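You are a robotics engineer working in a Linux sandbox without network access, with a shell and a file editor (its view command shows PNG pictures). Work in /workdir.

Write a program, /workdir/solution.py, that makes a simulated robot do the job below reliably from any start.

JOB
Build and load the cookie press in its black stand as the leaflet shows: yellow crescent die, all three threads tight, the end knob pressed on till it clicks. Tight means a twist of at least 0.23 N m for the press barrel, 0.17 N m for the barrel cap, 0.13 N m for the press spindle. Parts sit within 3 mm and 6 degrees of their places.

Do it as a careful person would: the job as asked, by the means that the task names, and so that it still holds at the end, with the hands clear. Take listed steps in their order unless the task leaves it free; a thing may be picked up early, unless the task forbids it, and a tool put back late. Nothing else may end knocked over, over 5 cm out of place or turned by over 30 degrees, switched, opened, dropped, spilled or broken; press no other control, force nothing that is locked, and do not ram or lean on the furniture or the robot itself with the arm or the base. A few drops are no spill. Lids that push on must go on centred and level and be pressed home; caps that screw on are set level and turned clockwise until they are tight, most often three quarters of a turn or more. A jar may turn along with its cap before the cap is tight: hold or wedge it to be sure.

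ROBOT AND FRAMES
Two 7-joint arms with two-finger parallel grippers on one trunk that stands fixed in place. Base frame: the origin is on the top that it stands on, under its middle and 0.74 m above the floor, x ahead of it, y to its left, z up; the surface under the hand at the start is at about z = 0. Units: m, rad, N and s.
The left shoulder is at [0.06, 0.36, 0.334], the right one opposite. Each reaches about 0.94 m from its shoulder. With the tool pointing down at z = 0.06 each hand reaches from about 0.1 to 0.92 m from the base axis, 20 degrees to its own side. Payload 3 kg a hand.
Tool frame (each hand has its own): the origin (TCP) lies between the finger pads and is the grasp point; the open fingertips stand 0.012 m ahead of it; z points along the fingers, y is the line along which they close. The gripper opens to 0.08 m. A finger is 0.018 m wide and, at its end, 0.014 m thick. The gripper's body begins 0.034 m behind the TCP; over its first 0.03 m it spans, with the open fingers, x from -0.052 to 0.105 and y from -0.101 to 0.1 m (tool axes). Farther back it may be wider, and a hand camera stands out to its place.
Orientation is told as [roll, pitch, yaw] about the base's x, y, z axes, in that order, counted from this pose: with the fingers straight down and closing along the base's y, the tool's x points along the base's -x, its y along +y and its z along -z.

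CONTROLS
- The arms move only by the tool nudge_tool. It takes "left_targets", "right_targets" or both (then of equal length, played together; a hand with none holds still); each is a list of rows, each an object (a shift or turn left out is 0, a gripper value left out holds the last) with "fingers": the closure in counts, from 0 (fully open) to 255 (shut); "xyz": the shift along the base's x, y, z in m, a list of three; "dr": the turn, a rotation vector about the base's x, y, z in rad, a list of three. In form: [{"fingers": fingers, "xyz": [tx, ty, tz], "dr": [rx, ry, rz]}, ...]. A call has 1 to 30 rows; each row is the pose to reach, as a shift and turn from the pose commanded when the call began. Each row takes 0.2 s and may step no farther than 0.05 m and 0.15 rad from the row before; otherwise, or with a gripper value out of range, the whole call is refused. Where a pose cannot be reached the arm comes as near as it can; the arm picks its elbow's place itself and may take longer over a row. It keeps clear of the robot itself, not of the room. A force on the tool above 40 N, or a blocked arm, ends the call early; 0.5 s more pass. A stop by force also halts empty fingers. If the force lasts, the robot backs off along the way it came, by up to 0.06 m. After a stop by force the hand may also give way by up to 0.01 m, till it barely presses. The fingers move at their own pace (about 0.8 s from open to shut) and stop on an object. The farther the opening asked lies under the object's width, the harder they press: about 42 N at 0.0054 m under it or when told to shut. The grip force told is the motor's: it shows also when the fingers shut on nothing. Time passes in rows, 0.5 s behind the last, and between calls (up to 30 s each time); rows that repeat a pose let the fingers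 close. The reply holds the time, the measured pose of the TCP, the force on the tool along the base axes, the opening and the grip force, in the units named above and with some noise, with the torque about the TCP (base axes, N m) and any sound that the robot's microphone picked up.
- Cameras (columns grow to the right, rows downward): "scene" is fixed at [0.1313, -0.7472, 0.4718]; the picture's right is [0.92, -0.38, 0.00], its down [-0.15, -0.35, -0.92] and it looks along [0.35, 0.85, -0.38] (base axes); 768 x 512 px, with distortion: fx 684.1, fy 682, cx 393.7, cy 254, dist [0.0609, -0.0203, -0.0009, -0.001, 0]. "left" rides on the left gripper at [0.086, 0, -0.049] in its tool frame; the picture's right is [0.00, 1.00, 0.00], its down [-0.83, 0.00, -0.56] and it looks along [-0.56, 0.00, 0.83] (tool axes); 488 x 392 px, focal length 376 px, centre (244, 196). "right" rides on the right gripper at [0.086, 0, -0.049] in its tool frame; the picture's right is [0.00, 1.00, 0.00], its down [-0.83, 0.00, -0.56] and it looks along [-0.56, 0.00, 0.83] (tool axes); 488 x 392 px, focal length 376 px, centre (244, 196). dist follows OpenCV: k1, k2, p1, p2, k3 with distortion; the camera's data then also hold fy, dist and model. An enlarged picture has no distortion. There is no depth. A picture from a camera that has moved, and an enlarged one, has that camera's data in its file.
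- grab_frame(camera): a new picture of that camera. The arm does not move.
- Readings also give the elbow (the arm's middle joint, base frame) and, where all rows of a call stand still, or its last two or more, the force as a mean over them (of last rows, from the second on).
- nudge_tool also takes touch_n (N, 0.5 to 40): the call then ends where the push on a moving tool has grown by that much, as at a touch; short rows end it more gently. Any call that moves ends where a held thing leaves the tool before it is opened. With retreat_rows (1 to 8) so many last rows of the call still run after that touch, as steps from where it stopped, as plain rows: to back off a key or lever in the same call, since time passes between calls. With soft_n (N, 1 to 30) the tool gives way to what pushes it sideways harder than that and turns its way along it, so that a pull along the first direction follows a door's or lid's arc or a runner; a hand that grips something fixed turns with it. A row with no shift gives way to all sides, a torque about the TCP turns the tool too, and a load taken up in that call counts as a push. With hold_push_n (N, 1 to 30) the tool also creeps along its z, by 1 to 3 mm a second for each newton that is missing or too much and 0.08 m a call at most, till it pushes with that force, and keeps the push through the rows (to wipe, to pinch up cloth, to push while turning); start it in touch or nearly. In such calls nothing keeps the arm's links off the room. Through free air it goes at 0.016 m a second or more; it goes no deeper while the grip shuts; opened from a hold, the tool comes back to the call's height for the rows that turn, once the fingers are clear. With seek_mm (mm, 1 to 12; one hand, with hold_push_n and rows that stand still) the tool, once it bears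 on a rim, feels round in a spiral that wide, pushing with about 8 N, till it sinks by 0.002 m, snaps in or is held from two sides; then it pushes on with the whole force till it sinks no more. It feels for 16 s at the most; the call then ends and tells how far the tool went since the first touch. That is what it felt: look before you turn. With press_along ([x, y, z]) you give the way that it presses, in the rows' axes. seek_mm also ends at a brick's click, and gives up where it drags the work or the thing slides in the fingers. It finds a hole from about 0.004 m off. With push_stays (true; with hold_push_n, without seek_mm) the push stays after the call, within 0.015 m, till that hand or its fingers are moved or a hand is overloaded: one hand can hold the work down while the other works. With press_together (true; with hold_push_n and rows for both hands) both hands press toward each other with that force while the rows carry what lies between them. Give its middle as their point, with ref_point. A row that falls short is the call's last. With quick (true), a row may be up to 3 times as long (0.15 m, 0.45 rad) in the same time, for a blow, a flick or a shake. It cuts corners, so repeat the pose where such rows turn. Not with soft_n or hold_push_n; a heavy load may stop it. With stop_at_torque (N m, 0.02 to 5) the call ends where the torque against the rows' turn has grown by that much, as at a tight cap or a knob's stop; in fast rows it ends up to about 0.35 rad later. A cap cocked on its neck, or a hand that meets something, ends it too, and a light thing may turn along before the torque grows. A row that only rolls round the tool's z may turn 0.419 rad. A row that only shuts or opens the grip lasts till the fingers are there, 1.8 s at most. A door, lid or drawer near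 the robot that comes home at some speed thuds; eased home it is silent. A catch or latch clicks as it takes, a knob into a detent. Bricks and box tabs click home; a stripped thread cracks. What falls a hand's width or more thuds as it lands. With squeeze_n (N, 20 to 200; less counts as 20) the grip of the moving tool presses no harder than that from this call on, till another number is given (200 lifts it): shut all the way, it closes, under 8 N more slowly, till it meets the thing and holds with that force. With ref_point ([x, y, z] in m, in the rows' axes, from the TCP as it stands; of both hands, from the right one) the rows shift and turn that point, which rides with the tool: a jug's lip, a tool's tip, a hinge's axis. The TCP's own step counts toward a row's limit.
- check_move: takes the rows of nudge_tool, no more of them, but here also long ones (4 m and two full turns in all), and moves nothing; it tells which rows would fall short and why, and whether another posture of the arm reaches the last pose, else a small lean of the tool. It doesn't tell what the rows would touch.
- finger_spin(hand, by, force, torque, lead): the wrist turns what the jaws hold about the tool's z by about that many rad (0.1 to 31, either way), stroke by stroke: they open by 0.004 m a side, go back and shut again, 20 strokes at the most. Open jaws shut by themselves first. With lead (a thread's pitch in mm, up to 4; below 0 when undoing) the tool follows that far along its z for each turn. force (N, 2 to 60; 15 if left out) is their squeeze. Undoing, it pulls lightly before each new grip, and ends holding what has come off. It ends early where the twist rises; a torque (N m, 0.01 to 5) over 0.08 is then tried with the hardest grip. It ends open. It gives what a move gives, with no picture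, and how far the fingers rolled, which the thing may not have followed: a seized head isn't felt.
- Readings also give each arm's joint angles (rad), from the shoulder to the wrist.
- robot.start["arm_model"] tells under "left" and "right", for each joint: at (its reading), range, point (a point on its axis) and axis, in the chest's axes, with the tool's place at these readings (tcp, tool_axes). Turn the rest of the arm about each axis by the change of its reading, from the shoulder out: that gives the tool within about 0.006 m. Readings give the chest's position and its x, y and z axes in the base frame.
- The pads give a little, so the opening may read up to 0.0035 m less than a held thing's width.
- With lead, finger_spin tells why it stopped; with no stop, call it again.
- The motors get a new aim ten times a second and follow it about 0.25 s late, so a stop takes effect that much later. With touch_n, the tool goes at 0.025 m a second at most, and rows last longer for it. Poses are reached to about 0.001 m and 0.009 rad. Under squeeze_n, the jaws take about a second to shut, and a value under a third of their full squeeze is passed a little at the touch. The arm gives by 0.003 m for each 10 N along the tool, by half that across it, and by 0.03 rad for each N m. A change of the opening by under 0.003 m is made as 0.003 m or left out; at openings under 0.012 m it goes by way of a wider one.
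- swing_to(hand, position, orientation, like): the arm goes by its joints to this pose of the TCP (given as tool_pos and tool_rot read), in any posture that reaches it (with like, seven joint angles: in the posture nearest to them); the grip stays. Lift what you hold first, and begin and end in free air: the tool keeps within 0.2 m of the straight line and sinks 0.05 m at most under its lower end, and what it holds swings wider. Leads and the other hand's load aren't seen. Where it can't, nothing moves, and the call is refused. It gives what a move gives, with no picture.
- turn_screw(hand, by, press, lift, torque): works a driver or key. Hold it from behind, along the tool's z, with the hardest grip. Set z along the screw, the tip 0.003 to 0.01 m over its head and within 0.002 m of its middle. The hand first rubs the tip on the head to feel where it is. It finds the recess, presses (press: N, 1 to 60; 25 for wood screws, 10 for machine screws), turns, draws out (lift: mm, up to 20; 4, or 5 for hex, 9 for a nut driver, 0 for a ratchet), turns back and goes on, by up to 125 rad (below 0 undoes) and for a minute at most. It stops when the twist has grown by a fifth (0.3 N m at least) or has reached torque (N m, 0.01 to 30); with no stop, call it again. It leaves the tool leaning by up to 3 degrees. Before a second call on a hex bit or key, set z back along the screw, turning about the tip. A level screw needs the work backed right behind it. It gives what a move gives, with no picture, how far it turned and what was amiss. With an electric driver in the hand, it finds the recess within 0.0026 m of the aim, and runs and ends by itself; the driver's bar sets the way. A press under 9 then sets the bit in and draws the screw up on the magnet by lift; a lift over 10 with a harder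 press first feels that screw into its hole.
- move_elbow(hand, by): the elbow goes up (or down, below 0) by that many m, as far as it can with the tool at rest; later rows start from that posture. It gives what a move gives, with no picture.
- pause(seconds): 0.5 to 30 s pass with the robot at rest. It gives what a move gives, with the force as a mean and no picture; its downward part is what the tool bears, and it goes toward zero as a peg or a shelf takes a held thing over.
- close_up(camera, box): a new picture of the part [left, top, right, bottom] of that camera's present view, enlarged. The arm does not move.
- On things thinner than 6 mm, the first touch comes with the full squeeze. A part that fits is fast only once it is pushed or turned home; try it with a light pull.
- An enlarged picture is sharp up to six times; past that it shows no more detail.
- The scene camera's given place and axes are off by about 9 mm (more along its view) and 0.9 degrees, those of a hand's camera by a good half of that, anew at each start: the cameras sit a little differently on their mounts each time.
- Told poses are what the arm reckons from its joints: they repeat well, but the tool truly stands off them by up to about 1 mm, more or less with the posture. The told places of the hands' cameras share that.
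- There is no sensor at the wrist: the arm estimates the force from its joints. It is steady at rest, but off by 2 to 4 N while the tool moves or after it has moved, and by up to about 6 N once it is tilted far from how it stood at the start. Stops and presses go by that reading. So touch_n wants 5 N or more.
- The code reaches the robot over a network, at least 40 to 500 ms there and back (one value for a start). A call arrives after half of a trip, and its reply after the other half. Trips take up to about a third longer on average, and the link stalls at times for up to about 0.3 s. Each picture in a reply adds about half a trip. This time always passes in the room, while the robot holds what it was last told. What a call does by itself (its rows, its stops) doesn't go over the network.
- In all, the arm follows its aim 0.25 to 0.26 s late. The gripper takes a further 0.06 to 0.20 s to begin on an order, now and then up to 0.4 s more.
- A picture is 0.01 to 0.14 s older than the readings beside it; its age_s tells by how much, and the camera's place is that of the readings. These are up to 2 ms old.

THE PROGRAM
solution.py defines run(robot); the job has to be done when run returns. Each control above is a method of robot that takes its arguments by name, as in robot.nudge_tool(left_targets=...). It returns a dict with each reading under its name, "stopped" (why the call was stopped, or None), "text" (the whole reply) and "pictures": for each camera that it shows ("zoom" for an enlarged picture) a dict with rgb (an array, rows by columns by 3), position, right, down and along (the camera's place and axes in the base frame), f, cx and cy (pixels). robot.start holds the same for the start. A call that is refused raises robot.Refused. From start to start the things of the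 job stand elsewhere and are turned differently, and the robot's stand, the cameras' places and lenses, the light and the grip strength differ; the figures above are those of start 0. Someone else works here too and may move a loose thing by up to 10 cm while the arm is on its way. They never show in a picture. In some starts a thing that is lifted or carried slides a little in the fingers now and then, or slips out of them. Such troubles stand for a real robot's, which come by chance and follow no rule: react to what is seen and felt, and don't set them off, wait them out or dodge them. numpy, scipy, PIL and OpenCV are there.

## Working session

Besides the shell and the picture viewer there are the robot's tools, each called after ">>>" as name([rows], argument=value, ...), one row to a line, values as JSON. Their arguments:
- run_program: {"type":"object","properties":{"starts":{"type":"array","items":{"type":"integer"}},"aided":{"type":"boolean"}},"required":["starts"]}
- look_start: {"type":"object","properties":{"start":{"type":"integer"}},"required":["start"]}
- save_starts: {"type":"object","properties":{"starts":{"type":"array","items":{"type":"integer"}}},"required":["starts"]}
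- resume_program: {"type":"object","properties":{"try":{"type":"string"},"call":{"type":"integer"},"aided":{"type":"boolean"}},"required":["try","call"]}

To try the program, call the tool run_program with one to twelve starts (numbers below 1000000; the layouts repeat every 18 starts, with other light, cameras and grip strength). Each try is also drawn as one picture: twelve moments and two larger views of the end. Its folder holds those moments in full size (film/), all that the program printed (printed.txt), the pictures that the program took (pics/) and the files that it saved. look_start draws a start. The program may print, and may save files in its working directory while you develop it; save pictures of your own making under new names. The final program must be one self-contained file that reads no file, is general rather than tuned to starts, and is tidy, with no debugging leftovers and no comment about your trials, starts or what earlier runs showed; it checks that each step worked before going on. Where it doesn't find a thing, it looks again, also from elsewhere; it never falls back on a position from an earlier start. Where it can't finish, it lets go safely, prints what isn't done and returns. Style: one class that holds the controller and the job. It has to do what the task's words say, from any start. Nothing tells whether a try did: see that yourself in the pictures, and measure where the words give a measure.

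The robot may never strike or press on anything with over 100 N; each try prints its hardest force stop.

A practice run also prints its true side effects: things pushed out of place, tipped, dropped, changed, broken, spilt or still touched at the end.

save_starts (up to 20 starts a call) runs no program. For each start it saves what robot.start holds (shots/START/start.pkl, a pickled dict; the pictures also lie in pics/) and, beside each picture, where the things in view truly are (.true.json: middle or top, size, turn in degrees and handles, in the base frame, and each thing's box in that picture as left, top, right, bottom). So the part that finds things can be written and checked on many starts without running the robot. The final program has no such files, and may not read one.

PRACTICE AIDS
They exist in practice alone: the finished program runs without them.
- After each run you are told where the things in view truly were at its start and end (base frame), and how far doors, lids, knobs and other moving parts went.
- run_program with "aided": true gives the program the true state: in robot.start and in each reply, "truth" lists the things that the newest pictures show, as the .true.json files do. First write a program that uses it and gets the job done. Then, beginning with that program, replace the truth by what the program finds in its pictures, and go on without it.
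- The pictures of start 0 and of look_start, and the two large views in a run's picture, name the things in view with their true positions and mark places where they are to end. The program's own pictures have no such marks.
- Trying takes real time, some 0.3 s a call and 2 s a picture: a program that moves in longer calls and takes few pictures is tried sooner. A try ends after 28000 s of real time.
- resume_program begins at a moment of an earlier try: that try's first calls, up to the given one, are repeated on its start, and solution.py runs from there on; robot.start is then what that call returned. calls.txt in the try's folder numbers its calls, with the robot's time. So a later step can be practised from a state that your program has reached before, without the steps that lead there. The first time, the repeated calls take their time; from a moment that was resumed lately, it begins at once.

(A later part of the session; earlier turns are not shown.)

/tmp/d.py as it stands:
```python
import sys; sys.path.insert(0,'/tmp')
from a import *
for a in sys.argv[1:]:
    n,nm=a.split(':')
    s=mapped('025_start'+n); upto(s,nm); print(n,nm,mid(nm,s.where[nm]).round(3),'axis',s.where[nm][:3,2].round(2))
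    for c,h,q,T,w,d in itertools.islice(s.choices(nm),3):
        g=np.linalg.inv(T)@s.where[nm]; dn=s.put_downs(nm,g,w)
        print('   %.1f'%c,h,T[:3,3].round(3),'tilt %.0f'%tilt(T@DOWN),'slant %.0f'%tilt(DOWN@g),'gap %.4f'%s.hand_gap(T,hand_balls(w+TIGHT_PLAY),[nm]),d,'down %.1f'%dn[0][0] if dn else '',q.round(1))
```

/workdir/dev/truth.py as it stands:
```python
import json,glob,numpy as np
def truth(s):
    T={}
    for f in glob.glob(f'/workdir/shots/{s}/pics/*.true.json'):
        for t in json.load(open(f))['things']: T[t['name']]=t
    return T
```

```bash
cd /workdir; cat dev/src/70_job.py
```

```text
    # The job

    def insert(self):
        """Lowers the held part into the press by touch. Tells whether the hand could get there."""
        hand, name, grip = self.held
        shape = PARTS[name]
        overs = [over for over, _ in self.seatings(name, grip, self.width)]
        choice = overs and self.reach(overs, hands=[hand])
        if not choice:
            return False
        self.settle(hand, rise(-.018) @ overs[choice[1]])
        self.check_grip()
        ends = [end for _, end in self.seatings(name, self.held[2], self.width)]
        if not ends:
            return False
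        end = min(ends, key=lambda end: np.linalg.norm(turn_between(self.tool(hand), end)))
        height = (end @ self.held[2])[2, 3]
        self.settle(hand, rise(shape['entry'] + .006 - height) @ end)
        if not self.glide(hand, rise(-.008 * ('rest' in shape)) @ end, step=.002, touch_n=6) and 'rest' in shape:
            raise RuntimeError(f'the {name} came to rest on nothing')
        if self.short_of(hand, end) > .002 and not shape.get('soft'):
            self.press(hand, 10, seek_mm=4)
        if self.short_of(hand, end) > .003 and name in ('ring', 'handle'):  # their hexagons have to match
            self.feel_in(hand, end, [spin(.13 * step) for step in (1, -1, 2, -2, 3, -3, 4)])
        if self.short_of(hand, end) > .003 and name == 'knob':  # the fingers centre it only one way
            across = np.cross(end[:3, 1], (0, 0, 1))
            self.feel_in(hand, end, [frame(.0016 * step * across) for step in (1, -1, 2, -2)])
        screws = 'twist' in shape and tilt_of(end @ DOWN) < .1
        if screws and .003 < self.short_of(hand, end) < .025:  # its thread may have caught, so it must not be lifted
            self.settle(hand, rise(self.short_of(hand, end)) @ end)
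        elif not self.holding() or self.short_of(hand, end) > .003:
            raise RuntimeError(f'the {name} did not go in')
        self.where[name] = min(self.seats(name), key=lambda seat: np.linalg.norm(
            turn_between(seat, self.tool(hand) @ self.held[2])))
        if name == 'knob':
            self.fastened = 'snap' in self.press(hand, 28)['text']
        elif screws:
            self.screw(hand, name)
        self.let_go(hand, self.width)
        return True

    def short_of(self, hand, goal):
        return self.tool(hand)[2, 3] - goal[2, 3]

    def press(self, hand, force, **options):
        """Pushes straight down."""
        return self.call('nudge_tool', **{hand + '_targets': [{}] * 10}, hold_push_n=force,
                         press_along=[0, 0, -1], **options)

    def feel_in(self, hand, end, changes):
        """Lifts the held part, moves it a little about the press's axis and lowers it again, until it drops in."""
        above, axis = rise(self.short_of(hand, end) + .002), frame(self.stand[:3, 3])
        for change in changes:
            moved = axis @ change @ np.linalg.inv(axis) @ end
            self.settle(hand, above @ moved)
            self.glide(hand, rise(-.004) @ moved, step=.002, touch_n=6)
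            if self.short_of(hand, end) < .003:
                return

    def screw(self, hand, name):
        """Turns the part between the fingers until it is tight."""
        self.held = None
        for _ in range(4):
            text = self.call('finger_spin', hand=hand, by=31, force=25, torque=PARTS[name]['twist'], lead=2)['text']
            self.fastened = 'rose to the torque' in text
            if 'hold nothing' in text:
                del self.where[name]
            if self.fastened or name not in self.where:
                return

    def fasten(self, name):
        """Comes down on a part that sits loose in the press, and screws or presses it home."""
        shape, pose, (site, width) = PARTS[name], self.where[name], PARTS[name]['grips'][0]
        top = placed(pose, corners_of(shape['solid']))[:, 2].max()
        height = pose[2, 3] + site + .007 if 'twist' in shape else top + .012
        goals = np.array([self.stand @ spin(yaw) @ rise(height) @ DOWN for yaw in np.arange(12) * np.pi / 6])
        choice = self.reach(rise(.06) @ goals)
        if not choice:
            raise RuntimeError('the press cannot be reached')
        hand, goal = choice[0], goals[choice[1]]
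        if 'twist' in shape:
            self.open_to(hand, width + 2 * PLAY)
            self.settle(hand, rise(.04) @ goal)
            if not self.glide(hand, goal, step=.004, touch_n=7):
                self.screw(hand, name)
            self.let_go(hand, width)
        else:
            self.open_to(hand, 0)
            self.settle(hand, rise(.006) @ goal)
            self.glide(hand, rise(-.004) @ goal, step=.002, touch_n=6)
            self.press(hand, 30 if name == 'knob' else 8)
            self.fastened = True
            self.withdraw(hand)

    def recover(self):
        """After a mishap: takes the hands out from among the things, and puts down what is still held."""
        if self.held and not self.holding():
            self.held = None
        for hand in SIDE:
            if self.hand_gap(self.tool(hand), self.balls(hand)) < .03:
                self.withdraw(hand)
        if self.held:
            self.put_down()

    def clear_away(self):
        """Sets down whatever is still held, and takes both arms aside."""
        with contextlib.suppress(RuntimeError, self.robot.Refused):
            self.recover()
        if self.held:  # there is no way to a free spot, so it goes down where it is
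            hand, name, grip = self.held
            self.glide(hand, rise(-underside_of(name, self.tool(hand) @ grip)) @ self.tool(hand), touch_n=6)
            self.let_go(hand, self.width)
        for hand in SIDE:
            with contextlib.suppress(RuntimeError):
                self.park(hand)

    def carry(self, name, to_press):
        """Takes a part to the press, or else to a free spot. One that is hemmed in is pushed out first."""
        loose = not self.on_press(name) and (name != 'spindle' or tilt_of(self.where[name]) > .5)
        top = placed(self.where[name], corners_of(PARTS[name]['solid']))[:, 2].max()
        inside = self.on_press(name) and 'rest' not in PARTS[name] and top < PARTS[name]['entry']
        grasp = not (inside or loose and self.misses > 1) and self.approach(name)
        if grasp:
            *grasp, direct = grasp
            self.pick(name, *grasp)
            if not (to_press and direct and self.insert()):
                self.put_down()
        elif name in ('die', 'piston') and self.on_press(name):  # it has stuck on its way down
            self.fasten(name)
        elif not loose:
            raise RuntimeError(f'the {name} cannot be taken')
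        elif self.rolls(name):
            self.roll(name)
        else:
            self.shove(name)

    def advance(self, name):
        """Takes the next step with a part whose pose is known. Tells whether it is home instead."""
        shape, pose = PARTS[name], self.where[name]
        needs_fastening = 'twist' in shape or name == 'knob'
        aside = np.hypot(*(middle_of(name, pose) - self.stand[:3, 3])[:2])
        above = pose[2, 3] - shape['seat']
        play, lean = (.003, .12) if 'rest' in shape else (.005, .2)
        if aside < play and abs(above) < .003 and tilt_of(pose) < lean and (self.fastened or not needs_fastening):
            return True
        in_line = aside < .008 and tilt_of(pose) < .15
        if needs_fastening and in_line and -.003 < above < shape['rest'] - shape['seat'] + .003:
            self.fasten(name)
            return False
        self.fastened = False
        other = self.in_the_way(name)
        if other is None:
            self.carry(name, to_press=True)
        elif self.find(other):
            self.carry(other, to_press=False)
        return False

    def mount_part(self, name):
        """Looks at a part and takes the next step with it, over and over, until it is home."""
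        for step in range(20):
            try:
                self.recover()
                if not self.find(name):
                    raise LookupError(f'the {name} was not found')
                if name == 'knob' and step and not self.on_press(name):  # the loose handle may have come off meanwhile
                    self.done.remove('handle')
                    self.mount_part('handle')
                if name in self.where and self.advance(name):
                    self.done.append(name)
                    return
            except (RuntimeError, self.robot.Refused) as trouble:
                print(f'Trying again: {trouble}')
        raise LookupError(f'the {name} could not be fitted')

    def run(self):
        try:
            self.set_up()
            for name in PARTS:
                self.fastened, self.tried, self.refused, self.misses = False, [], [], 0
                self.mount_part(name)
            print('The press is built and loaded.')
        except Exception as trouble:  # whatever went wrong, the hands still have to let go and be cleared away
            print(f'Not done: {", ".join(name for name in PARTS if name not in self.done)} ({trouble})')
        self.clear_away()


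def run(robot):
    CookiePress(robot).run()
```

```bash
cd /workdir; cat dev/src/60_grasp.py
```

```text
    # Taking parts and putting them down

    def seats(self, name):
        """The poses of a part in the finished press, for each way round that it fits."""
        if name == 'ring':
            yaws = np.pi / 6 + np.arange(6) * np.pi / 3
        elif name == 'handle':
            yaws = yaw_of(self.where['spindle']) - yaw_of(self.stand) + np.arange(6) * np.pi / 3
        else:
            yaws = np.arange(12) * np.pi / 6
        return np.array([self.stand @ spin(yaw) @ rise(PARTS[name]['seat']) for yaw in yaws])

    def seatings(self, name, grip, width):
        """The tool poses that bring a held part to the press, each with the free one to which it is then lowered."""
        shape, hold = PARTS[name], np.linalg.inv(grip)
        if tilt_of(hold @ DOWN) > shape['slant'] + .15:
            return []
        fingertips = placed(hold, finger_corners(width).reshape(-1, 3))[:, 2].min()
        lowest = shape.get('rest', shape['entry'] + .0015 - fingertips)
        seats = self.seats(name) @ rise(-shape['seat'])
        ends = seats @ rise(lowest) @ hold
        free = self.hand_gap(ends, hand_balls(width + PLAY), [name]) > -.0005
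        return list(zip((seats @ rise(shape['entry'] + .03) @ hold)[free], ends[free]))

    def put_downs(self, name, grip, width):
        """Tool poses that set a held part down at the origin, and their costs: the more upright it ends, the less."""
        balls, options = hand_balls(width + PLAY), []
        steady = {'spindle': 0, 'barrel': .2, 'dough': .2}.get(name, .55)  # it rights itself from so far
        for tip in np.arange(-18, 19) * np.pi / 18:
            tool = pitch(np.arctan2(grip[0, 2], -grip[2, 2]) + tip) @ DOWN
            tool = rise(-underside_of(name, tool @ grip)) @ tool
            off = np.abs(tilt_of(tool @ grip) - np.array([0, np.pi / 2, np.pi]))
            cost = np.where(off < (steady, .36, steady), (0, 20, 40) + 8 * off, np.inf).min()
            if np.isfinite(cost) and (placed(tool, balls[:, :3])[:, 2] - balls[:, 3]).min() > -.001:
                lean = tilt_of(tool @ DOWN)  # a hand that lies nearly level leaves the wrist little room
                options.append((cost + lean + 40 * max(lean - 1.1, 0), tool))
        return sorted(options, key=lambda option: option[0])

    def distrust(self, tools):
        """A cost for tool poses that are like those tried before with the same part."""
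        return sum(10 * (np.abs(tools - tried).max((1, 2)) < .3) for tried in self.tried)

    def rolls(self, name):
        return name == 'barrel' and abs(self.where[name][2, 2]) < .5

    def grasps(self, name):
        """Ways to take a part: a cost, the tool's pose, the part's width, and the tool's poses over the press.

        Without any such poses, the part has to be put down and taken anew.
        """
        shape, rests = PARTS[name], [self.where[name]]
        if shape.get('reversible') and tilt_of(rests[0]) > 1:
            rests.append(reversed_pose(name, rests[0]))
        options = []
        least = .002 if self.rolls(name) and len(self.tried) < 2 else -.004  # the map errs on the safe side
        for pose, (rank, (site, width)), depth, slant in itertools.product(
                rests, enumerate(shape['grips']), (.007, .0095), np.arange(-16, 17) * np.pi / 18):
            yaws = {0: np.arctan2(pose[2, 1], pose[2, 0]) + np.arange(24) * np.pi / 12,
                    4: (0, np.pi), 6: np.pi / 6 + np.arange(6) * np.pi / 3}[shape['solid'][0][3]]
            tools = np.array([pose @ spin(yaw) for yaw in yaws]) @ rise(site) @ pitch(slant) @ DOWN @ rise(-depth)
            tools, balls = tools[tilt_of(tools @ DOWN) < 1.2], hand_balls(width + TIGHT_PLAY)
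            if not len(tools):
                continue
            if (distance(shape['solid'], pose, placed(tools[0], balls[:, :3])) - balls[:, 3]).min() < .003:
                continue  # the hand would run into the part itself
            sweep = [hand_balls(width)] + [balls - (0, 0, back, 0) for back in (0, .012, .03, .06)]
            gaps = np.min([self.gap(placed(tools, stage[:, :3]), [name]) for stage in sweep], axis=0) - balls[:, 3]
            costs = (.3 * (np.maximum(1 - gaps / .009, 0) ** 2).sum(1) + 20000 * np.maximum(-gaps.min(1), 0)
                     + 1.5 * rank + 600 * (depth - .007) + 2 * tilt_of(tools @ DOWN) + self.distrust(tools))
            if shape.get('soft'):  # held off its middle, it would swing in the light grip
                costs += 800 * abs(site - height_of(shape) / 2) * np.sin(tilt_of(pose))
            grip = np.linalg.inv(tools[0]) @ pose
            downs = self.put_downs(name, grip, width)
            overs = [over for over, _ in self.seatings(name, grip, width)] if abs(slant) < shape['slant'] + .06 else []
            for cost, tool in zip(costs[gaps.min(1) > least], tools[gaps.min(1) > least]):
                if overs:
                    options.append((cost + 5 * abs(slant), tool, width, overs))
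                if downs:
                    options.append((cost + 14 + downs[0][0], tool, width, []))
        return sorted(options, key=lambda option: option[0])

    def choices(self, name):
        """The grasps that the arms can make, best first.

        Each is a cost, a hand, its posture 6 cm short, the tool's pose, the part's width, and whether it can go in so.
        """
        options, choices, at_press = self.grasps(name), [], {}
        while options or choices:
            if options and (not choices or choices[0][0] > options[0][0] + 4):  # better ones may yet come
                batch, options = options[:100], options[100:]
                tools = np.array([option[1] for option in batch])
                for hand in SIDE:
                    joints, cost = self.postures(hand, tools @ rise(-.06))
                    there, strain = self.inverse(hand, tools, joints, ease=0)
                    strain[self.arm_gap(hand, there) < .003] = np.inf
                    cost = (cost + strain + self.inverse(hand, rise(.06) @ tools, there, ease=0)[1]) / 2
                    choices += zip(cost + [option[0] for option in batch], itertools.repeat(hand), joints, batch)
                choices = sorted((choice for choice in choices if np.isfinite(choice[0])), key=lambda choice: choice[0])
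                continue
            cost, hand, joints, (_, tool, width, overs) = choices.pop(0)
            if overs and (hand, id(overs)) not in at_press:
                at_press[hand, id(overs)] = overs, self.postures(hand, overs)[1].min()
            if not overs or at_press[hand, id(overs)][1] < 15:
                yield cost, hand, joints, tool, width, bool(overs)

    def effort(self, name):
        """The cost of the best grasp of a part."""
        return next(self.choices(name), [200])[0]

    def in_the_way(self, name):
        """A loose part that has to go before another one can be taken well, or None."""
        where, effort, found = self.where, self.effort(name), None
        away = {other: np.linalg.norm(middle_of(other, where[other]) - middle_of(name, where[name]))
                for other in where if other != name and other not in self.done}
        for other in sorted(away, key=away.get):
            if found is None and effort > 35 and away[other] < .16:
                self.where = {key: pose for key, pose in self.where.items() if key != other}
                if self.effort(name) < effort - (60 if other == 'spindle' else 25):
                    found = other
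        self.where = where
        return found

    def approach(self, name):
        """Takes a hand to 6 cm short of the best grasp within reach. Returns the hand and the grasp, or None."""
        for _, hand, joints, tool, width, direct in itertools.islice(self.choices(name), 20):
            self.park(*set(SIDE) - {hand})
            play = PLAY if self.hand_gap(tool, hand_balls(width + PLAY), [name]) > .003 else TIGHT_PLAY
            if abs(self.now[hand + '_opening'] - width - play) > .001:
                self.open_to(hand, width + play)
            if self.travel(hand, joints):
                return hand, tool, width, direct
        return None

    def last_look(self, hand, name):
        """Corrects a part's pose from just above it, and makes sure that nobody has moved it."""
        shape, pose = PARTS[name], self.where[name]
        middle = middle_of(name, pose)
        pose, found = self.fit(shape, pose, [self.picture(hand, middle, .14)], (.004, .003, .002, .0012),
                               (.002, .002, .0004, .01, .01, .02), frame(middle))
        if found.mean() < (.22 if shape.get('clear') else .35):
            raise RuntimeError(f'the {name} is no longer where it was')
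        self.where[name] = pose

    def pick(self, name, hand, tool, width):
        """Makes a grasp and lifts the part."""
        grip = np.linalg.inv(tool) @ self.where[name]
        self.tried.append(tool)
        for back in (.05, .025):
            self.settle(hand, tool @ rise(-back))
            self.last_look(hand, name)
            tool = self.where[name] @ np.linalg.inv(grip)
        self.glide(hand, tool, step=.005, touch_n=7)
        if np.linalg.norm((self.tool(hand) - tool)[:3, 3]) > .003:
            self.misses += 1
            raise RuntimeError(f'the fingers did not get round the {name}')
        if PARTS[name].get('soft'):
            self.pinch(hand, width)
        else:
            self.open_to(hand, 0, squeeze_n=40 if name == 'knob' else 30)
        tool, pose = self.tool(hand), self.where[name]
        self.held, self.width = (hand, name, centred(np.linalg.inv(tool) @ pose)), width
        if not self.holding() or not -.0045 < self.now[hand + '_opening'] - width < .003:
            self.let_go(hand, width)
            raise RuntimeError(f'the fingers missed the {name}')
        del self.where[name]
        self.tried.pop()
        self.misses = 0
        self.withdraw(hand)
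        if not self.holding() or np.linalg.norm((self.tool(hand) - tool)[:3, 3]) < .03:
            raise RuntimeError(f'the {name} did not come up with the hand')

    def pinch(self, hand, width):
        """Takes soft dough lightly.

        Jaws that come to rest on a thing short of the opening asked squeeze it hard. So they first stop
        just clear of the dough, and are then asked for less than their smallest step of 3 mm.
        """
        for _ in range(6):
            self.open_to(hand, width)
            opening = self.now[hand + '_opening']
            if abs(opening - width) < .0008:
                self.open_to(hand, opening - .0022)
                if self.squeeze(hand) > .9:
                    return
                if self.now[hand + '_opening'] < width - .0015:
                    width -= .001
            self.open_to(hand, width + PLAY)

    def squeeze(self, hand):
        return np.mean([self.call('pause', seconds=.5)[hand + '_grip_force'] for _ in range(3)])

    def holding(self):
        """Tells whether the part taken is still between the fingers."""
        hand, name, _ = self.held
        if PARTS[name].get('soft'):
            return self.squeeze(hand) > .3
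        return self.call('pause', seconds=.5)[hand + '_opening'] > .004

    def check_grip(self):
        """Looks how the held part sits in the fingers, since it may have slid down or, if it is long, swung."""
        hand, name, grip = self.held
        if not self.holding():
            raise RuntimeError(f'the {name} has slipped out')
        shape, tool = PARTS[name], self.tool(hand)
        view = self.picture(hand, middle_of(name, tool @ grip), height_of(shape) + .07)
        dent = np.diag([1, self.now[hand + '_opening'] / self.width if shape.get('soft') else 1, 1, 1])
        best = .35
        for slide, tip in itertools.product((0, .006, .012), (0, -.1, .1) if height_of(shape) > .04 else (0,)):
            pose, found = self.fit(shape, rise(-slide) @ tool @ pitch(tip) @ dent @ grip, [view],
                                   (.004, .003, .002, .0012, .0008), (.001, .001, .001, .01, .04, .01), tool)
            score = found.mean() - .14 * (bool(slide) + bool(tip))  # it takes clear signs that it has moved
            if score > best:
                best, pose = score, np.linalg.inv(tool @ dent) @ pose
                self.held = hand, name, centred(frame(pose[:3, 3], turn_between(np.eye(4), pose)))

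    def let_go(self, hand, width):
        """Opens the fingers a little and backs away."""
        self.open_to(hand, max(width, self.now[hand + '_opening']) + PLAY)
        self.held = None
        self.withdraw(hand)

    def free_spots(self):
        """A few spots to put a part on, handy and with room round them, and their costs."""
        spots = np.array(self.spots)
        around = [(.06 * np.cos(yaw), .06 * np.sin(yaw), .02) for yaw in np.arange(8) * np.pi / 4]
        taken = np.any([self.gap(spots + (0, 0, height)) < height - .003 for height in (.02, .05)], axis=0)
        away = np.hypot(*(spots - self.stand[:3, 3])[:, :2].T)
        cost = (10 * away + 4 * np.abs(spots[:, 0] - .3) + 100 * (taken | (away < .13) | (spots[:, 0] < .14))
                - 200 * np.minimum(self.gap(spots[:, None] + around).min(1), .02))
        chosen = []
        for index in np.argsort(cost):
            if len(chosen) < 6 and all(np.linalg.norm(spots[index] - spots[other]) > .05 for other in chosen):
                chosen.append(index)
        return spots[chosen], cost[chosen]

    def put_down(self):
        """Sets the held part on a free spot, as nearly upright as the hand can."""
        hand, name, grip = self.held
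        spots, costs = (np.repeat(column, 12, 0) for column in self.free_spots())
        balls = hand_balls(self.width + PLAY)
        for _, tool in self.put_downs(name, grip, self.width)[:5]:
            under = frame(-middle_of(name, tool @ grip) * (1, 1, 0)) @ tool
            goals = np.array([frame(spot) @ spin(turn * np.pi / 6) @ under for turn, spot in enumerate(spots)])
            blocked = np.minimum(self.hand_gap(goals, balls) + .002, self.hand_gap(goals @ rise(-.05), balls) - .01) < 0
            extra = costs + self.distrust(goals) + np.where(blocked, np.inf, self.postures(hand, goals)[1])
            if abs((tool @ grip)[2, 2]) < .5:  # the next grasp will lean over its top, which has to point a handy way
                extra += 30 * np.abs((goals @ grip @ rise(.2))[:, 0, 3] - .32)
            choice = self.reach(rise(.04) @ goals, extra, [hand])
            if choice:
                break
        else:
            raise RuntimeError(f'there is no room to put the {name} down')
        self.check_grip()
        goal, level, grip = goals[choice[1]], spots[choice[1], 2], self.held[2]
        goal = rise(level - underside_of(name, goal @ grip)) @ goal
        self.tried.append(goal)
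        self.settle(hand, rise(.014) @ goal)
        self.glide(hand, rise(-.001 if PARTS[name].get('soft') else -.006) @ goal, step=.002, touch_n=5)
        pose = self.tool(hand) @ grip
        self.where[name] = rise(level - underside_of(name, pose)) @ pose
        self.let_go(hand, self.width)

    def pushes(self, name):
        """Ways to push a part along with the shut fingers: the tool's poses before and after, and a cost."""
        pose, balls = self.where[name], hand_balls(0)
        middle, body = middle_of(name, pose) * (1, 1, 0), placed(pose, corners_of(PARTS[name]['solid'], .003))
        upper = body[body[:, 2] > max(body[:, 2].min(), BOARD) + .002]
        tools = np.array([spin(turn) @ pitch(lean) @ rise(.012) @ DOWN
                          for turn in np.arange(4) * np.pi / 2 for lean in np.linspace(-1, 1, 17)])
        options = []
        for yaw, dip in itertools.product(np.arange(16) * np.pi / 8, (.005, .009)):
            way, (ahead, aside, height) = spin(yaw)[:3, 0], ((body - middle) @ spin(yaw)[:3, :3]).T
            gaps = self.gap(upper + np.linspace(0, .035, 5)[:, None, None] * way, [name])
            if gaps.min(initial=0) < gaps[0].min(initial=0) - .001:
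                continue
            lane = np.abs(aside) < .01
            path = np.array([frame(middle, (0, 0, yaw)) @ frame((along, 0, height[lane].max() - dip)) @ tools
                             for along in ahead[lane].min() + np.array([-.022, -.002, .018])])
            free = np.minimum(self.hand_gap(path, balls, [name]).min(0), self.hand_gap(path[0], balls)) > .001
            cost = (-1000 * np.minimum(gaps[-1] - upper[:, 2], 0).sum() / len(body) - 300 * dip
                    - 200 * min(np.linalg.norm(middle + .03 * way - self.stand[:3, 3]), .15)
                    - 60 * (name == 'handle') * abs(way @ pose[:3, 2]))  # one that stands on edge is to fall flat
            costs = cost + 8 * tilt_of(tools @ DOWN) + self.distrust(path[0])
            options += zip(path[0, free], path[-1, free], costs[free])
        return sorted(options, key=lambda option: option[2])

    def shove(self, name):
        """Pushes a part that the fingers cannot get round to where it has more room."""
        options, self.misses = self.pushes(name)[:200], 0
        for hand in SIDE:
            self.open_to(hand, 0)
        choice = options and self.reach([start @ rise(-.05) for start, _, _ in options],
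                                        [cost for _, _, cost in options])
        if not choice:
            raise RuntimeError(f'the {name} cannot be reached')
        hand, (start, end, _) = choice[0], options[choice[1]]
        self.tried.append(start)
        if not self.glide(hand, start, step=.005, touch_n=7):
            self.glide(hand, end, step=.003, touch_n=7)
        self.withdraw(hand)
        del self.where[name]  # it may have rolled on or moved its neighbours, so the table is to be mapped anew

    def roll(self, name):
        """Rolls the lying barrel under the fingertips to the side where it has more room."""
        pose, self.misses, (_, length, radius, _) = self.where[name], 0, PARTS[name]['solid'][0]
        axis = placed(rise(.01) @ pose, np.linspace((0, 0, 0), (0, 0, length), 10))
        heading = np.arctan2(pose[1, 2], pose[0, 2])
        way = max((frame(middle_of(name, pose), (0, 0, heading + turn)) for turn in (0, np.pi)),
                  key=lambda way: self.gap(axis + .025 * way[:3, 1], [name]).min())
        leans, turns = np.reshape(np.meshgrid(np.linspace(-.6, .6, 7), np.arange(4) * np.pi / 2), (2, -1))
        starts = np.array([way @ frame((0, -.008, radius - .003), (0, lean, 0)) @ spin(turn) @ rise(.012) @ DOWN
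                           for lean, turn in zip(leans, turns)])
        self.tried.append(starts[0])
        for hand in SIDE:
            self.open_to(hand, 0)
        cramped = np.maximum(.005 - self.hand_gap(starts, hand_balls(0), [name]), 0)
        choice = self.reach(rise(.04) @ starts, 4 * np.abs(leans) + 1000 * cramped)
        if not choice:
            raise RuntimeError(f'the {name} cannot be reached')
        hand, index = choice
        self.glide(hand, starts[index], step=.002, touch_n=5)
        self.glide(hand, frame(.04 * way[:3, 1]) @ self.tool(hand), step=.003, hold_push_n=5, press_along=[0, 0, -1])
        self.withdraw(hand)
        del self.where[name]
```

```bash
cd /workdir; cat dev/src/05_const.py; cat dev/lg.sh; grep -n "!!!" runs/037_start118/log.txt | cut -c1-200 | head -30
```

```text
# A part's frame lies in the middle of its underside, with z up as it sits in the press.
# solid, holes: its prisms, each (bottom, top, half width, sides); 0 sides mean round, a box has two half widths.
# tilts: the ways in which it may rest. grips: where on its axis to take it, and its width there; best first.
# slant: how far off its axis the fingers may point when it goes into the press.
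# entry, rest, seat: its height as it meets the press, when it has gone in, and when it is home.
# A part without a rest goes in farther than the fingers can follow, and is let go over the rim.
# sunk: lower down in the press, none of it shows clearly.
# twist: the torque to which it is tightened.
# share: how much of its edges has to be found in close views, if that is more or less than usual.
PARTS = {
    'ring': dict(solid=[(.0007, .0198, .0277, 6)], holes=[(.0007, .0033, .0168, 0), (.0033, .0198, .0243, 0)],
                 colour='red', tilts=(0, .35, 1.57, 2.8, 3.14), grips=[(.014, .0555), (.01, .0555)],
                 slant=.3, entry=.012, rest=.006, seat=.006),
    'die': dict(solid=[(0, .004, .022, 0)], holes=[], reversible=True,
                colour='yellow', tilts=(0, .35), grips=[(.0025, .044)],
                slant=.3, entry=.026, seat=.009),
    'barrel': dict(solid=[(0, .094, .023, 0), (.017, .0267, .0262, 0)], holes=[(0, .094, .0215, 0)], clear=True,
                   colour='glass', tilts=(0, .33, 1.63, 2.81, 3.14),
                   grips=[(.073, .046), (.06, .046), (.047, .046), (.086, .046), (.022, .0524), (.006, .046)],
                   slant=0, entry=.026, rest=.0195, seat=.013, sunk=.028, twist=.55, share=.28),
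    'dough': dict(solid=[(.001, .051, .017, 0)], holes=[], reversible=True, soft=True,
                  colour='yellow', tilts=(0, .3, 1.57), grips=[(.037, .0343), (.028, .0343)],
                  slant=.3, entry=.108, seat=.013, sunk=.058),
    'piston': dict(solid=[(.001, .011, .019, 0), (.011, .039, .0075, 0)], holes=[],
                   colour='pale', tilts=(0, .35, 1.95), grips=[(.032, .0145)],
                   slant=.3, entry=.108, seat=.065, sunk=.058, share=.53),
    'cap': dict(solid=[(.0005, .0155, .028, 0), (.0155, .03, .011, 0)],
                holes=[(.0005, .012, .0235, 0), (.012, .03, .0063, 0)],
                colour='red', tilts=(0, .35, 1.57, 2.5, 3.14), grips=[(.011, .056), (.007, .056)],
                slant=0, entry=.107, rest=.103, seat=.096, twist=.42),
    'spindle': dict(solid=[(0, .073, .005, 0), (.073, .085, .0112, 0), (.085, .099, .006, 6), (.099, .108, .004, 0)],
                    holes=[], colour='steel', tilts=(0, 1.5), grips=[(.078, .0225)],
                    slant=1.6, entry=.126, rest=.114, seat=.105, twist=.3, share=.41),
    'handle': dict(solid=[(.0005, .014, (.0445, .006), 4), (.0005, .014, .0142, 0)],
                   holes=[(.0005, .014, .0063, 6)], reversible=True,
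                   colour='black', tilts=(0, .45, 1.57), grips=[(.007, .028), (.0115, .028)],
                   slant=.3, entry=.215, rest=.191, seat=.191),
    'knob': dict(solid=[(0, .0131, .0099, 0), (.011, .0165, .0076, 0)], holes=[(0, .002, .0043, 0)], domed=True,
                 colour='red', tilts=(0, .5, 1.57, 3.14), grips=[(.009, .02), (.011, .02), (.005, .02)],
                 slant=1.4, entry=.215, rest=.2065, seat=.2055, share=.55),
}
COLOURS = ['red', 'yellow', 'black', 'pale', 'steel', 'glass']
TRUNK = [(0, 1.2, .05, 0), (0, .1, (.07, .09), 4)]
ARM_BASE = [(0, .149, .097, 0), (0, .4, .068, 0)]
# The radii of the balls that cover an arm: shoulder, upper arm, forearm, wrist and hand.
ARM_RADII = np.array([.077, .077, .077, .075, .11, .1, .09, .08, .055, .062, .062, .065, .11])
STAND = [(0, .0075, (.042, .042), 4), (0, .012, .035, 0)]
HOLDER = [(0, .03, .013, 0)]  # the wooden one that the spindle stands in
BOARD = .008  # its thickness
LEAFLET = [(0, .31, (.09, .218), 4)]  # a leaning block that takes in a leaflet and its prop
LEAFLET_LEAN = .524
CELL, LEVEL = .002, .004  # the table's map: the width of its cells and the step between its levels
GRID_CORNER, GRID = np.array([-.06, -.7, 0]), (390, 800)
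TOPS = np.r_[BOARD:.05:.004, .05:.2:.012]  # the heights that the map tells apart for clutter
SURVEY = {  # where the cameras go to see the table: x, y, z and their lean
    'right': [(.36, -.4, .58, 0), (.24, -.32, .52, 0), (.18, -.24, .5, .5),
              (.36, -.16, .58, 0), (.24, -.08, .52, 0), (.28, 0, .6, .45)],
    'left': [(.36, .56, .58, 0), (.28, .48, .6, .45), (.24, .4, .52, 0),
             (.36, .32, .58, 0), (.18, .24, .5, .5), (.24, .16, .52, 0)],
}
PARKED = np.array([.1, -.3, -1, 2, -.3, 1.2, -.8])  # an arm's joints when it is out of the way
PLAY, TIGHT_PLAY = .014, .0075  # how much wider than a part the fingers open, as a rule and where room is short
# lg.sh RUN PATTERN_FROM [LINES]: part of a log
grep -v "no way" /workdir/runs/$1/log.txt | awk "/$2/{f=1} f" | cut -c1-${4:-185} | head -${3:-40}
25:   !!! Trying again: the left hand did not get to its place: stopped in row 1 (left hand): the force on the tool passed its limit at 52 N (the readings are from after the stop); the commanded pose 
28:   !!! Trying again: the left hand did not get to its place: stopped in row 1 (left hand): the force on the tool passed its limit at 49 N (the readings are from after the stop); the commanded pose 
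31:   !!! Trying again: the left hand did not get to its place: stopped in row 2 (left hand): the force on the tool passed its limit at 40 N (the readings are from after the stop); the commanded pose 
34:   !!! Trying again: the left hand did not get to its place: stopped in row 1 (left hand): the force on the tool passed its limit at 50 N (the readings are from after the stop); the commanded pose 
37:   !!! Trying again: the left hand did not get to its place: stopped in row 1 (left hand): the force on the tool passed its limit at 51 N (the readings are from after the stop); the commanded pose 
40:   !!! Trying again: the left hand did not get to its place: stopped in row 1 (left hand): the force on the tool passed its limit at 48 N (the readings are from after the stop); the commanded pose 
43:   !!! Trying again: the left hand did not get to its place: stopped in row 1 (left hand): the force on the tool passed its limit at 51 N (the readings are from after the stop); the commanded pose 
46:   !!! Trying again: the left hand did not get to its place: stopped in row 2 (left hand): the force on the tool passed its limit at 40 N (the readings are from after the stop); the commanded pose 
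49:   !!! Trying again: the left hand did not get to its place: stopped in row 1 (left hand): the force on the tool passed its limit at 50 N (the readings are from after the stop); the commanded pose 
52:   !!! Trying again: the left hand did not get to its place: stopped in row 1 (left hand): the force on the tool passed its limit at 44 N (the readings are from after the stop); the commanded pose 
53:   !!! Trying again: the left arm was stopped on its way: stopped (left hand): the held thing left the tool; the commanded pose is now the measured one 
77:   !!! Trying again: the cap did not come up with the hand 
98:   !!! Trying again: the right arm was stopped on its way: stopped (right hand): the held thing left the tool; the commanded pose is now the measured one 
112:   !!! Trying again: the left hand did not get to its place: it fell short 
117:   !!! Trying again: the left arm was stopped on its way: stopped (left hand): the held thing left the tool; the commanded pose is now the measured one 
130:   !!! The press is built and loaded. 
```

```bash
cd /workdir; sed -n 18,60p runs/037_start118/log.txt | cut -c1-250; cat dev/off.py | head -80; cat dev/exp/log.py
```

```text
 161  374 check_grip [-55.9 0.0 27.4 | 53.8 0.0 95.3] mid [ 0.1639 -0.1081  0.0981] true [0.164, -0.109, 0.098] t10 y-85.0 share 0.42 
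 163  379 glide right goal [0.1658 -0.1049 0.0680 t60.0 y-120.0] at [0.1658 -0.1049 0.0743 t60.0 y-120.2] touch F[-0.2, -0.1, 1.3] 
 165  382 put_down done 
 177  410 study barrel mid [ 0.1682 -0.1009  0.0554] t0.0 y22.6 true [0.168, -0.101, 0.056] t0 y-83.0 share 0.40 (34s)
 179  444 approach left tool [0.1682 -0.1009 0.0884 t0.0 y172.6] grip [0.0 0.0 80.0 | 0.0 0.0 -30.0] direct True (5s)
 188  454 pick open 0.0439 force 26.4 grip [-0.2 0.0 79.9 | 0.1 0.0 -30.0] 
 195  466 glide left goal [0.2304 0.0307 0.1179 t0.1 y150.2] at [0.2288 0.0268 0.1225 t1.0 y150.0] ft hand): the force on the tool passed its limit at 52 N (the readings F[0.5, -0.7, 7.8] 
   !!! Trying again: the left hand did not get to its place: stopped in row 1 (left hand): the force on the tool passed its limit at 52 N (the readings are from after the stop); the commanded pose is now the measured one 
 200  474 check_grip [-0.2 0.0 79.9 | 0.1 0.0 -30.0] mid [ 0.1642 -0.1073  0.0941] true [0.168, -0.104, 0.076] t6 y-134.0 share 0.25 
 203  477 glide left goal [0.1640 -0.1079 0.1019 t0.1 y120.0] at [0.1644 -0.1098 0.1079 t0.4 y120.0] ft hand): the force on the tool passed its limit at 49 N (the readings F[3.0, -1.2, 5.2] 
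   !!! Trying again: the left hand did not get to its place: stopped in row 1 (left hand): the force on the tool passed its limit at 49 N (the readings are from after the stop); the commanded pose is now the measured one 
 208  484 check_grip [-0.2 0.0 79.9 | 0.1 0.0 -30.0] mid [ 0.1648 -0.1074  0.0945] true [0.17, -0.106, 0.077] t8 y-164.0 share 0.20 
 209  486 glide left goal [0.1640 -0.1079 0.1019 t0.1 y90.0] at [0.1639 -0.1083 0.1081 t0.2 y89.7] ft hand): the force on the tool passed its limit at 40 N (the readings F[0.5, 0.8, 3.6] 
   !!! Trying again: the left hand did not get to its place: stopped in row 2 (left hand): the force on the tool passed its limit at 40 N (the readings are from after the stop); the commanded pose is now the measured one 
 214  493 check_grip [-0.2 0.0 79.9 | 0.1 0.0 -30.0] mid [ 0.1645 -0.1072  0.0946] true [0.17, -0.109, 0.077] t8 y165.0 share 0.18 
 217  497 glide left goal [0.1640 -0.1079 0.1019 t0.1 y60.0] at [0.1634 -0.1095 0.1079 t0.2 y60.1] ft hand): the force on the tool passed its limit at 50 N (the readings F[0.6, -1.3, 3.8] 
   !!! Trying again: the left hand did not get to its place: stopped in row 1 (left hand): the force on the tool passed its limit at 50 N (the readings are from after the stop); the commanded pose is now the measured one 
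 222  504 check_grip [-0.2 0.0 79.9 | 0.1 0.0 -30.0] mid [ 0.1644 -0.1076  0.0946] true [0.169, -0.111, 0.077] t8 y135.0 share 0.17 
 225  508 glide left goal [0.1641 -0.1080 0.1019 t0.1 y30.0] at [0.1643 -0.1091 0.1079 t0.5 y30.0] ft hand): the force on the tool passed its limit at 51 N (the readings F[1.8, 0.8, 6.0] 
   !!! Trying again: the left hand did not get to its place: stopped in row 1 (left hand): the force on the tool passed its limit at 51 N (the readings are from after the stop); the commanded pose is now the measured one 
 230  515 check_grip [-0.2 0.0 79.9 | 0.1 0.0 -30.0] mid [ 0.1643 -0.1079  0.0943] true [0.167, -0.114, 0.077] t8 y105.0 share 0.19 
 233  519 glide left goal [0.1641 -0.1080 0.1019 t0.1 y-0.0] at [0.1641 -0.1095 0.1080 t0.5 y0.2] ft hand): the force on the tool passed its limit at 48 N (the readings F[0.3, -1.5, 6.3] 
   !!! Trying again: the left hand did not get to its place: stopped in row 1 (left hand): the force on the tool passed its limit at 48 N (the readings are from after the stop); the commanded pose is now the measured one 
 238  526 check_grip [-0.2 0.0 79.9 | 0.1 0.0 -30.0] mid [ 0.1639 -0.1073  0.0949] true [0.164, -0.113, 0.078] t8 y75.0 share 0.18 
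 241  530 glide left goal [0.1641 -0.1080 0.1019 t0.1 y-30.0] at [0.1647 -0.1092 0.1080 t0.7 y-30.1] ft hand): the force on the tool passed its limit at 51 N (the readings F[1.0, -0.2, 5.9] 
   !!! Trying again: the left hand did not get to its place: stopped in row 1 (left hand): the force on the tool passed its limit at 51 N (the readings are from after the stop); the commanded pose is now the measured one 
 246  537 check_grip [-0.2 0.0 79.9 | 0.1 0.0 -30.0] mid [ 0.1643 -0.1082  0.0945] true [0.161, -0.113, 0.077] t8 y45.0 share 0.19 
 247  539 glide left goal [0.1640 -0.1081 0.1019 t0.1 y-60.0] at [0.1641 -0.1079 0.1081 t0.2 y-60.3] ft hand): the force on the tool passed its limit at 40 N (the readings F[0.9, -0.7, 1.9] 
   !!! Trying again: the left hand did not get to its place: stopped in row 2 (left hand): the force on the tool passed its limit at 40 N (the readings are from after the stop); the commanded pose is now the measured one 
 252  546 check_grip [-0.2 0.0 79.9 | 0.1 0.0 -30.0] mid [ 0.1639 -0.108   0.0944] true [0.159, -0.11, 0.077] t7 y16.0 share 0.19 
 255  550 glide left goal [0.1640 -0.1081 0.1019 t0.1 y-90.0] at [0.1645 -0.1094 0.1079 t0.5 y-90.3] ft hand): the force on the tool passed its limit at 50 N (the readings F[1.7, 0.6, 5.5] 
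   !!! Trying again: the left hand did not get to its place: stopped in row 1 (left hand): the force on the tool passed its limit at 50 N (the readings are from after the stop); the commanded pose is now the measured one 
 260  557 check_grip [-0.2 0.0 79.9 | 0.1 0.0 -30.0] mid [ 0.1643 -0.1082  0.0944] true [0.159, -0.107, 0.077] t7 y-15.0 share 0.18 
 263  561 glide left goal [0.1640 -0.1081 0.1019 t0.1 y-120.0] at [0.1630 -0.1093 0.1068 t0.5 y-120.0] ft hand): the force on the tool passed its limit at 44 N (the readings F[0.9, -0.6, 3.0] 
   !!! Trying again: the left hand did not get to its place: stopped in row 1 (left hand): the force on the tool passed its limit at 44 N (the readings are from after the stop); the commanded pose is now the measured one 
   !!! Trying again: the left arm was stopped on its way: stopped (left hand): the held thing left the tool; the commanded pose is now the measured one 
 300  618 map_table 12 views; missing []; leaflets ['[0.3560 0.0300 0.0000 t0.0 y-5.0]', '[0.4340 0.7200 0.0000 t0.0 y0.0]'] (27s)
 306  658 study barrel mid [ 0.1462 -0.1077  0.0549] t0.0 y-23.6 true [0.146, -0.108, 0.056] t0 y116.0 share 0.39 (16s)
 308  688 approach left tool [0.1462 -0.1077 0.0879 t0.0 y156.4] grip [0.0 -0.0 80.0 | 0.0 0.0 -0.0] direct True (4s)
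 320  701 pick open 0.0451 force 28.1 grip [0.4 0.0 79.9 | -0.1 -0.0 0.4] 
 326  708 check_grip [0.8 0.0 79.5 | -0.7 -0.0 0.4] mid [0.2305 0.0305 0.0852] true [0.23, 0.03, 0.085] t0 y110.0 share 0.40 
 328  712 glide left goal [0.2304 0.0307 0.0910 t0.7 y150.6] at [0.2297 0.0306 0.0995 t0.6 y150.5] touch F[3.2, -0.5, 3.0] 
 330  790 call [0.2294 0.0306 0.0955 t0.8 y2.7] stops so far: 10, the hardest at 52 N / fingers rolled: 19.146 / strokes: 8 / stopped: the twist at the wrist rose to the torque asked for 
"""offline access to recorded runs"""
import sys,glob,pickle,json,os,numpy as np,cv2
from PIL import Image
sys.path.insert(0,'/workdir/dev')
from truth import truth
def code(*extra):
    src=''.join(open(f).read() for f in sorted(glob.glob('/workdir/dev/src/*.py'))+list(extra))
    open('/tmp/sol_%d.py'%os.getpid(),'w').write(src)
    ns={'__name__':'sol'}; exec(compile(src,'/tmp/sol_%d.py'%os.getpid(),'exec'),ns); return ns
globals().update({k:v for k,v in code().items() if not k.startswith('__')})
def replies(d):
    f=open(d+'/replies.pkl','rb'); out=[]
    while True:
        try: out.append(pickle.load(f))
        except EOFError: break
    return out
class Refused(Exception): pass
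class Fake:
    Refused=Refused
def load(d):
    """-> controller, views (each with 'call', 'truth', 'zoom')"""
    R=replies(d); r=Fake(); r.start=R[0][2]; s=CookiePress(r); views=[]
    files=iter(sorted(f for f in glob.glob(d+'/pics/*.png') if '/000_' not in f))
    for i,(n,k,rep) in enumerate(R[1:]):
        if isinstance(rep,str): continue
        if n in('grab_frame','close_up'):
            f=next(files); c=k['camera']; key=c if n=='grab_frame' else 'zoom'
            if c=='scene': continue
            shot=dict(rep['pictures'][key],rgb=np.array(Image.open(f).convert('RGB')))
            r.grab_frame=lambda camera:{'pictures':{c:shot}}
            v=s.picture(c); v.update(call=i+1,file=f,zoom=n=='close_up',truth={t['name']:t for t in rep.get('truth',[])},now=s.now); views.append(v)
        elif 'left_tool_pos' in rep: s.now=rep
    return s,views
def save(ims,cols,scale=1,out='/workdir/m.png'):
    ims=[np.repeat(i[...,None],3,2) if i.ndim==2 else i for i in ims]
    ims=[cv2.resize(np.uint8(np.clip(i,0,255)),None,fx=scale,fy=scale,interpolation=cv2.INTER_AREA if scale<1 else cv2.INTER_LINEAR) for i in ims]
    h=max(i.shape[0] for i in ims); w=max(i.shape[1] for i in ims)
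    W=np.zeros((h*((len(ims)+cols-1)//cols),w*cols,3),np.uint8)
    for k,i in enumerate(ims): W[h*(k//cols):h*(k//cols)+i.shape[0],w*(k%cols):w*(k%cols)+i.shape[1]]=i
    Image.fromarray(W).save(out)
np.set_printoptions(precision=4,suppress=True,linewidth=160)
class Replay:
    """plays a recorded run back to the same program"""
    Refused=Refused
    def __init__(s,d,stop=None):
        s.R=replies(d); s.start=s.R[0][2]; s.i=0; s.stop=stop
        s.files=iter(sorted(f for f in glob.glob(os.path.abspath(d)+'/pics/*.png') if '/000_' not in f))
    def __getattr__(s,n):
        def f(**k):
            s.i+=1
            if s.i>=len(s.R) or (s.stop and s.i>s.stop): raise SystemExit('end of record')
            m,kk,rep=s.R[s.i]
            if m!=n: raise SystemExit(f'diverged at {s.i}: {n} for {m}')
            if isinstance(rep,str): raise Refused(rep)
            for p in rep.get('pictures',{}).values(): p['rgb']=np.array(Image.open(next(s.files)).convert('RGB'))
            return rep
        return f
def program(d):
    """namespace of a run's own solution.py, and a replaying robot"""
    d=os.path.abspath(d); os.chdir('/tmp'); ns={'__name__':'sol'}; exec(compile(open(d+'/solution.py').read(),d+'/solution.py','exec'),ns); return ns,Replay(d)
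def calibrated(d):
    s,V=load(d); S=V[:12]; st=s.find_stand(S); named={int(l.split('VIEW ')[1].split(' (')[0].split()[-1])-1:' '.join(l.split('VIEW ')[1].split(' (')[0].split()[:-1]) for l in open(d+'/log.txt') if l.startswith('VIEW')}
    for v in V: v['name']=named.get(v['call'])
    for h in SIDE:
        s.stand=s.fit_mount(h,[v for v in V if v['hand']==h and not v['name']],st)
    s.S=S; s.V=V; s.truth=truth(int(d.split('start')[1])%18)
    for v in V:
        for n,t in v['truth'].items(): s.truth.setdefault(n,t)
    return s
NAMES={'nose ring':'ring','crescent die':'die','press barrel':'barrel','dough log':'dough','press piston':'piston','barrel cap':'cap','press spindle':'spindle','cross handle':'handle','end knob':'knob'}
FULL={v:k for k,v in NAMES.items()}
def overlay(s,v,shape,pose,crop=None,col=(0,255,255),size=380):
    p,_=visible_edges(shape,(v['camera'][:3,3]-pose[:3,3])@pose[:3,:3],.002); uv=s.project(v,placed(pose,p))
    c=(uv.min(0)+uv.max(0))/2; w=max((uv.max(0)-uv.min(0)).max()*1.25,20); k=size/w
    M=np.float32([[k,0,size/2-k*c[0]],[0,k,size/2-k*c[1]]]); im=cv2.warpAffine(v['rgb'],M,(size,size),flags=cv2.INTER_CUBIC)
    im=np.uint8(255*(im/255)**.75)
    for u in uv@M[:,:2].T+M[:,2]: cv2.circle(im,(int(u[0]*8),int(u[1]*8)),9,col,-1,cv2.LINE_AA,3)
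    return im
def brute(s,n,V,t):
    """pose from truth centre/tilt by trying azimuths"""

import pickle, time
_log=open('log.txt','w')
def log(*a): _log.write(' '.join(str(np.round(x,4)) if isinstance(x,(np.ndarray,float)) else str(x) for x in a)+'\n'); _log.flush()
class Rec:
    """records all replies without pixels"""
    def __init__(s, robot):
        s._r=robot; s.start=robot.start; s.Refused=robot.Refused; s._f=open('replies.pkl','wb'); s.R=[]; s.TR={}; s._put('start',{},robot.start); s.n=0
    def _put(s,n,k,r):
        if isinstance(r,dict):
            s.TR.update({t['name']:t for t in r.get('truth',[])})
            r=dict(r); r['pictures']={c:{a:b for a,b in p.items() if a!='rgb'} for c,p in r.get('pictures',{}).items()}
        s.R.append(n); pickle.dump((n,k,r),s._f); s._f.flush()
    def __getattr__(s,n):
        def f(**k):
            try: r=getattr(s._r,n)(**k)
            except s.Refused as e:
                s._put(n,k,str(e)); log('REFUSED',n,str(e)[:200]); raise
            s.n+=1; s.last=r; s._put(n,k,r); return r
        return f
```

```bash
cd /workdir; sed -n 620,640p runs/037_start128/calls.txt | cut -c1-330; ls runs/037_start128 runs/037_start128/film; ls runs/037_start128/pics | tail
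```

```text
620 1588.2 s nudge_tool
621 1588.9 s nudge_tool
622 1590.0 s pause
623 1590.0 s close_up
624 1591.4 s nudge_tool
625 1592.4 s pause
626 1594.6 s nudge_tool
627 1595.7 s pause
628 1596.8 s pause
629 1597.9 s pause
630 1599.0 s pause
631 1600.2 s pause
632 1601.3 s pause
633 1602.4 s pause
634 1603.5 s pause
635 1604.7 s pause
636 1605.8 s pause
637 1607.0 s pause
638 1608.1 s pause
639 1609.2 s pause
640 1610.3 s pause
runs/037_start128:
calls.txt
cases.pkl
film
film.png
log.txt
pics
printed.txt
replies.pkl
solution.py

runs/037_start128/film:
00_0s.png
01_37s.png
02_66s.png
03_112s.png
04_198s.png
05_257s.png
06_418s.png
07_555s.png
08_826s.png
09_1254s.png
10_1399s.png
11_1627s.png
656_zoom.json
656_zoom.png
661_zoom.json
661_zoom.png
668_zoom.json
668_zoom.png
671_zoom.json
671_zoom.png
683_zoom.json
683_zoom.png
```

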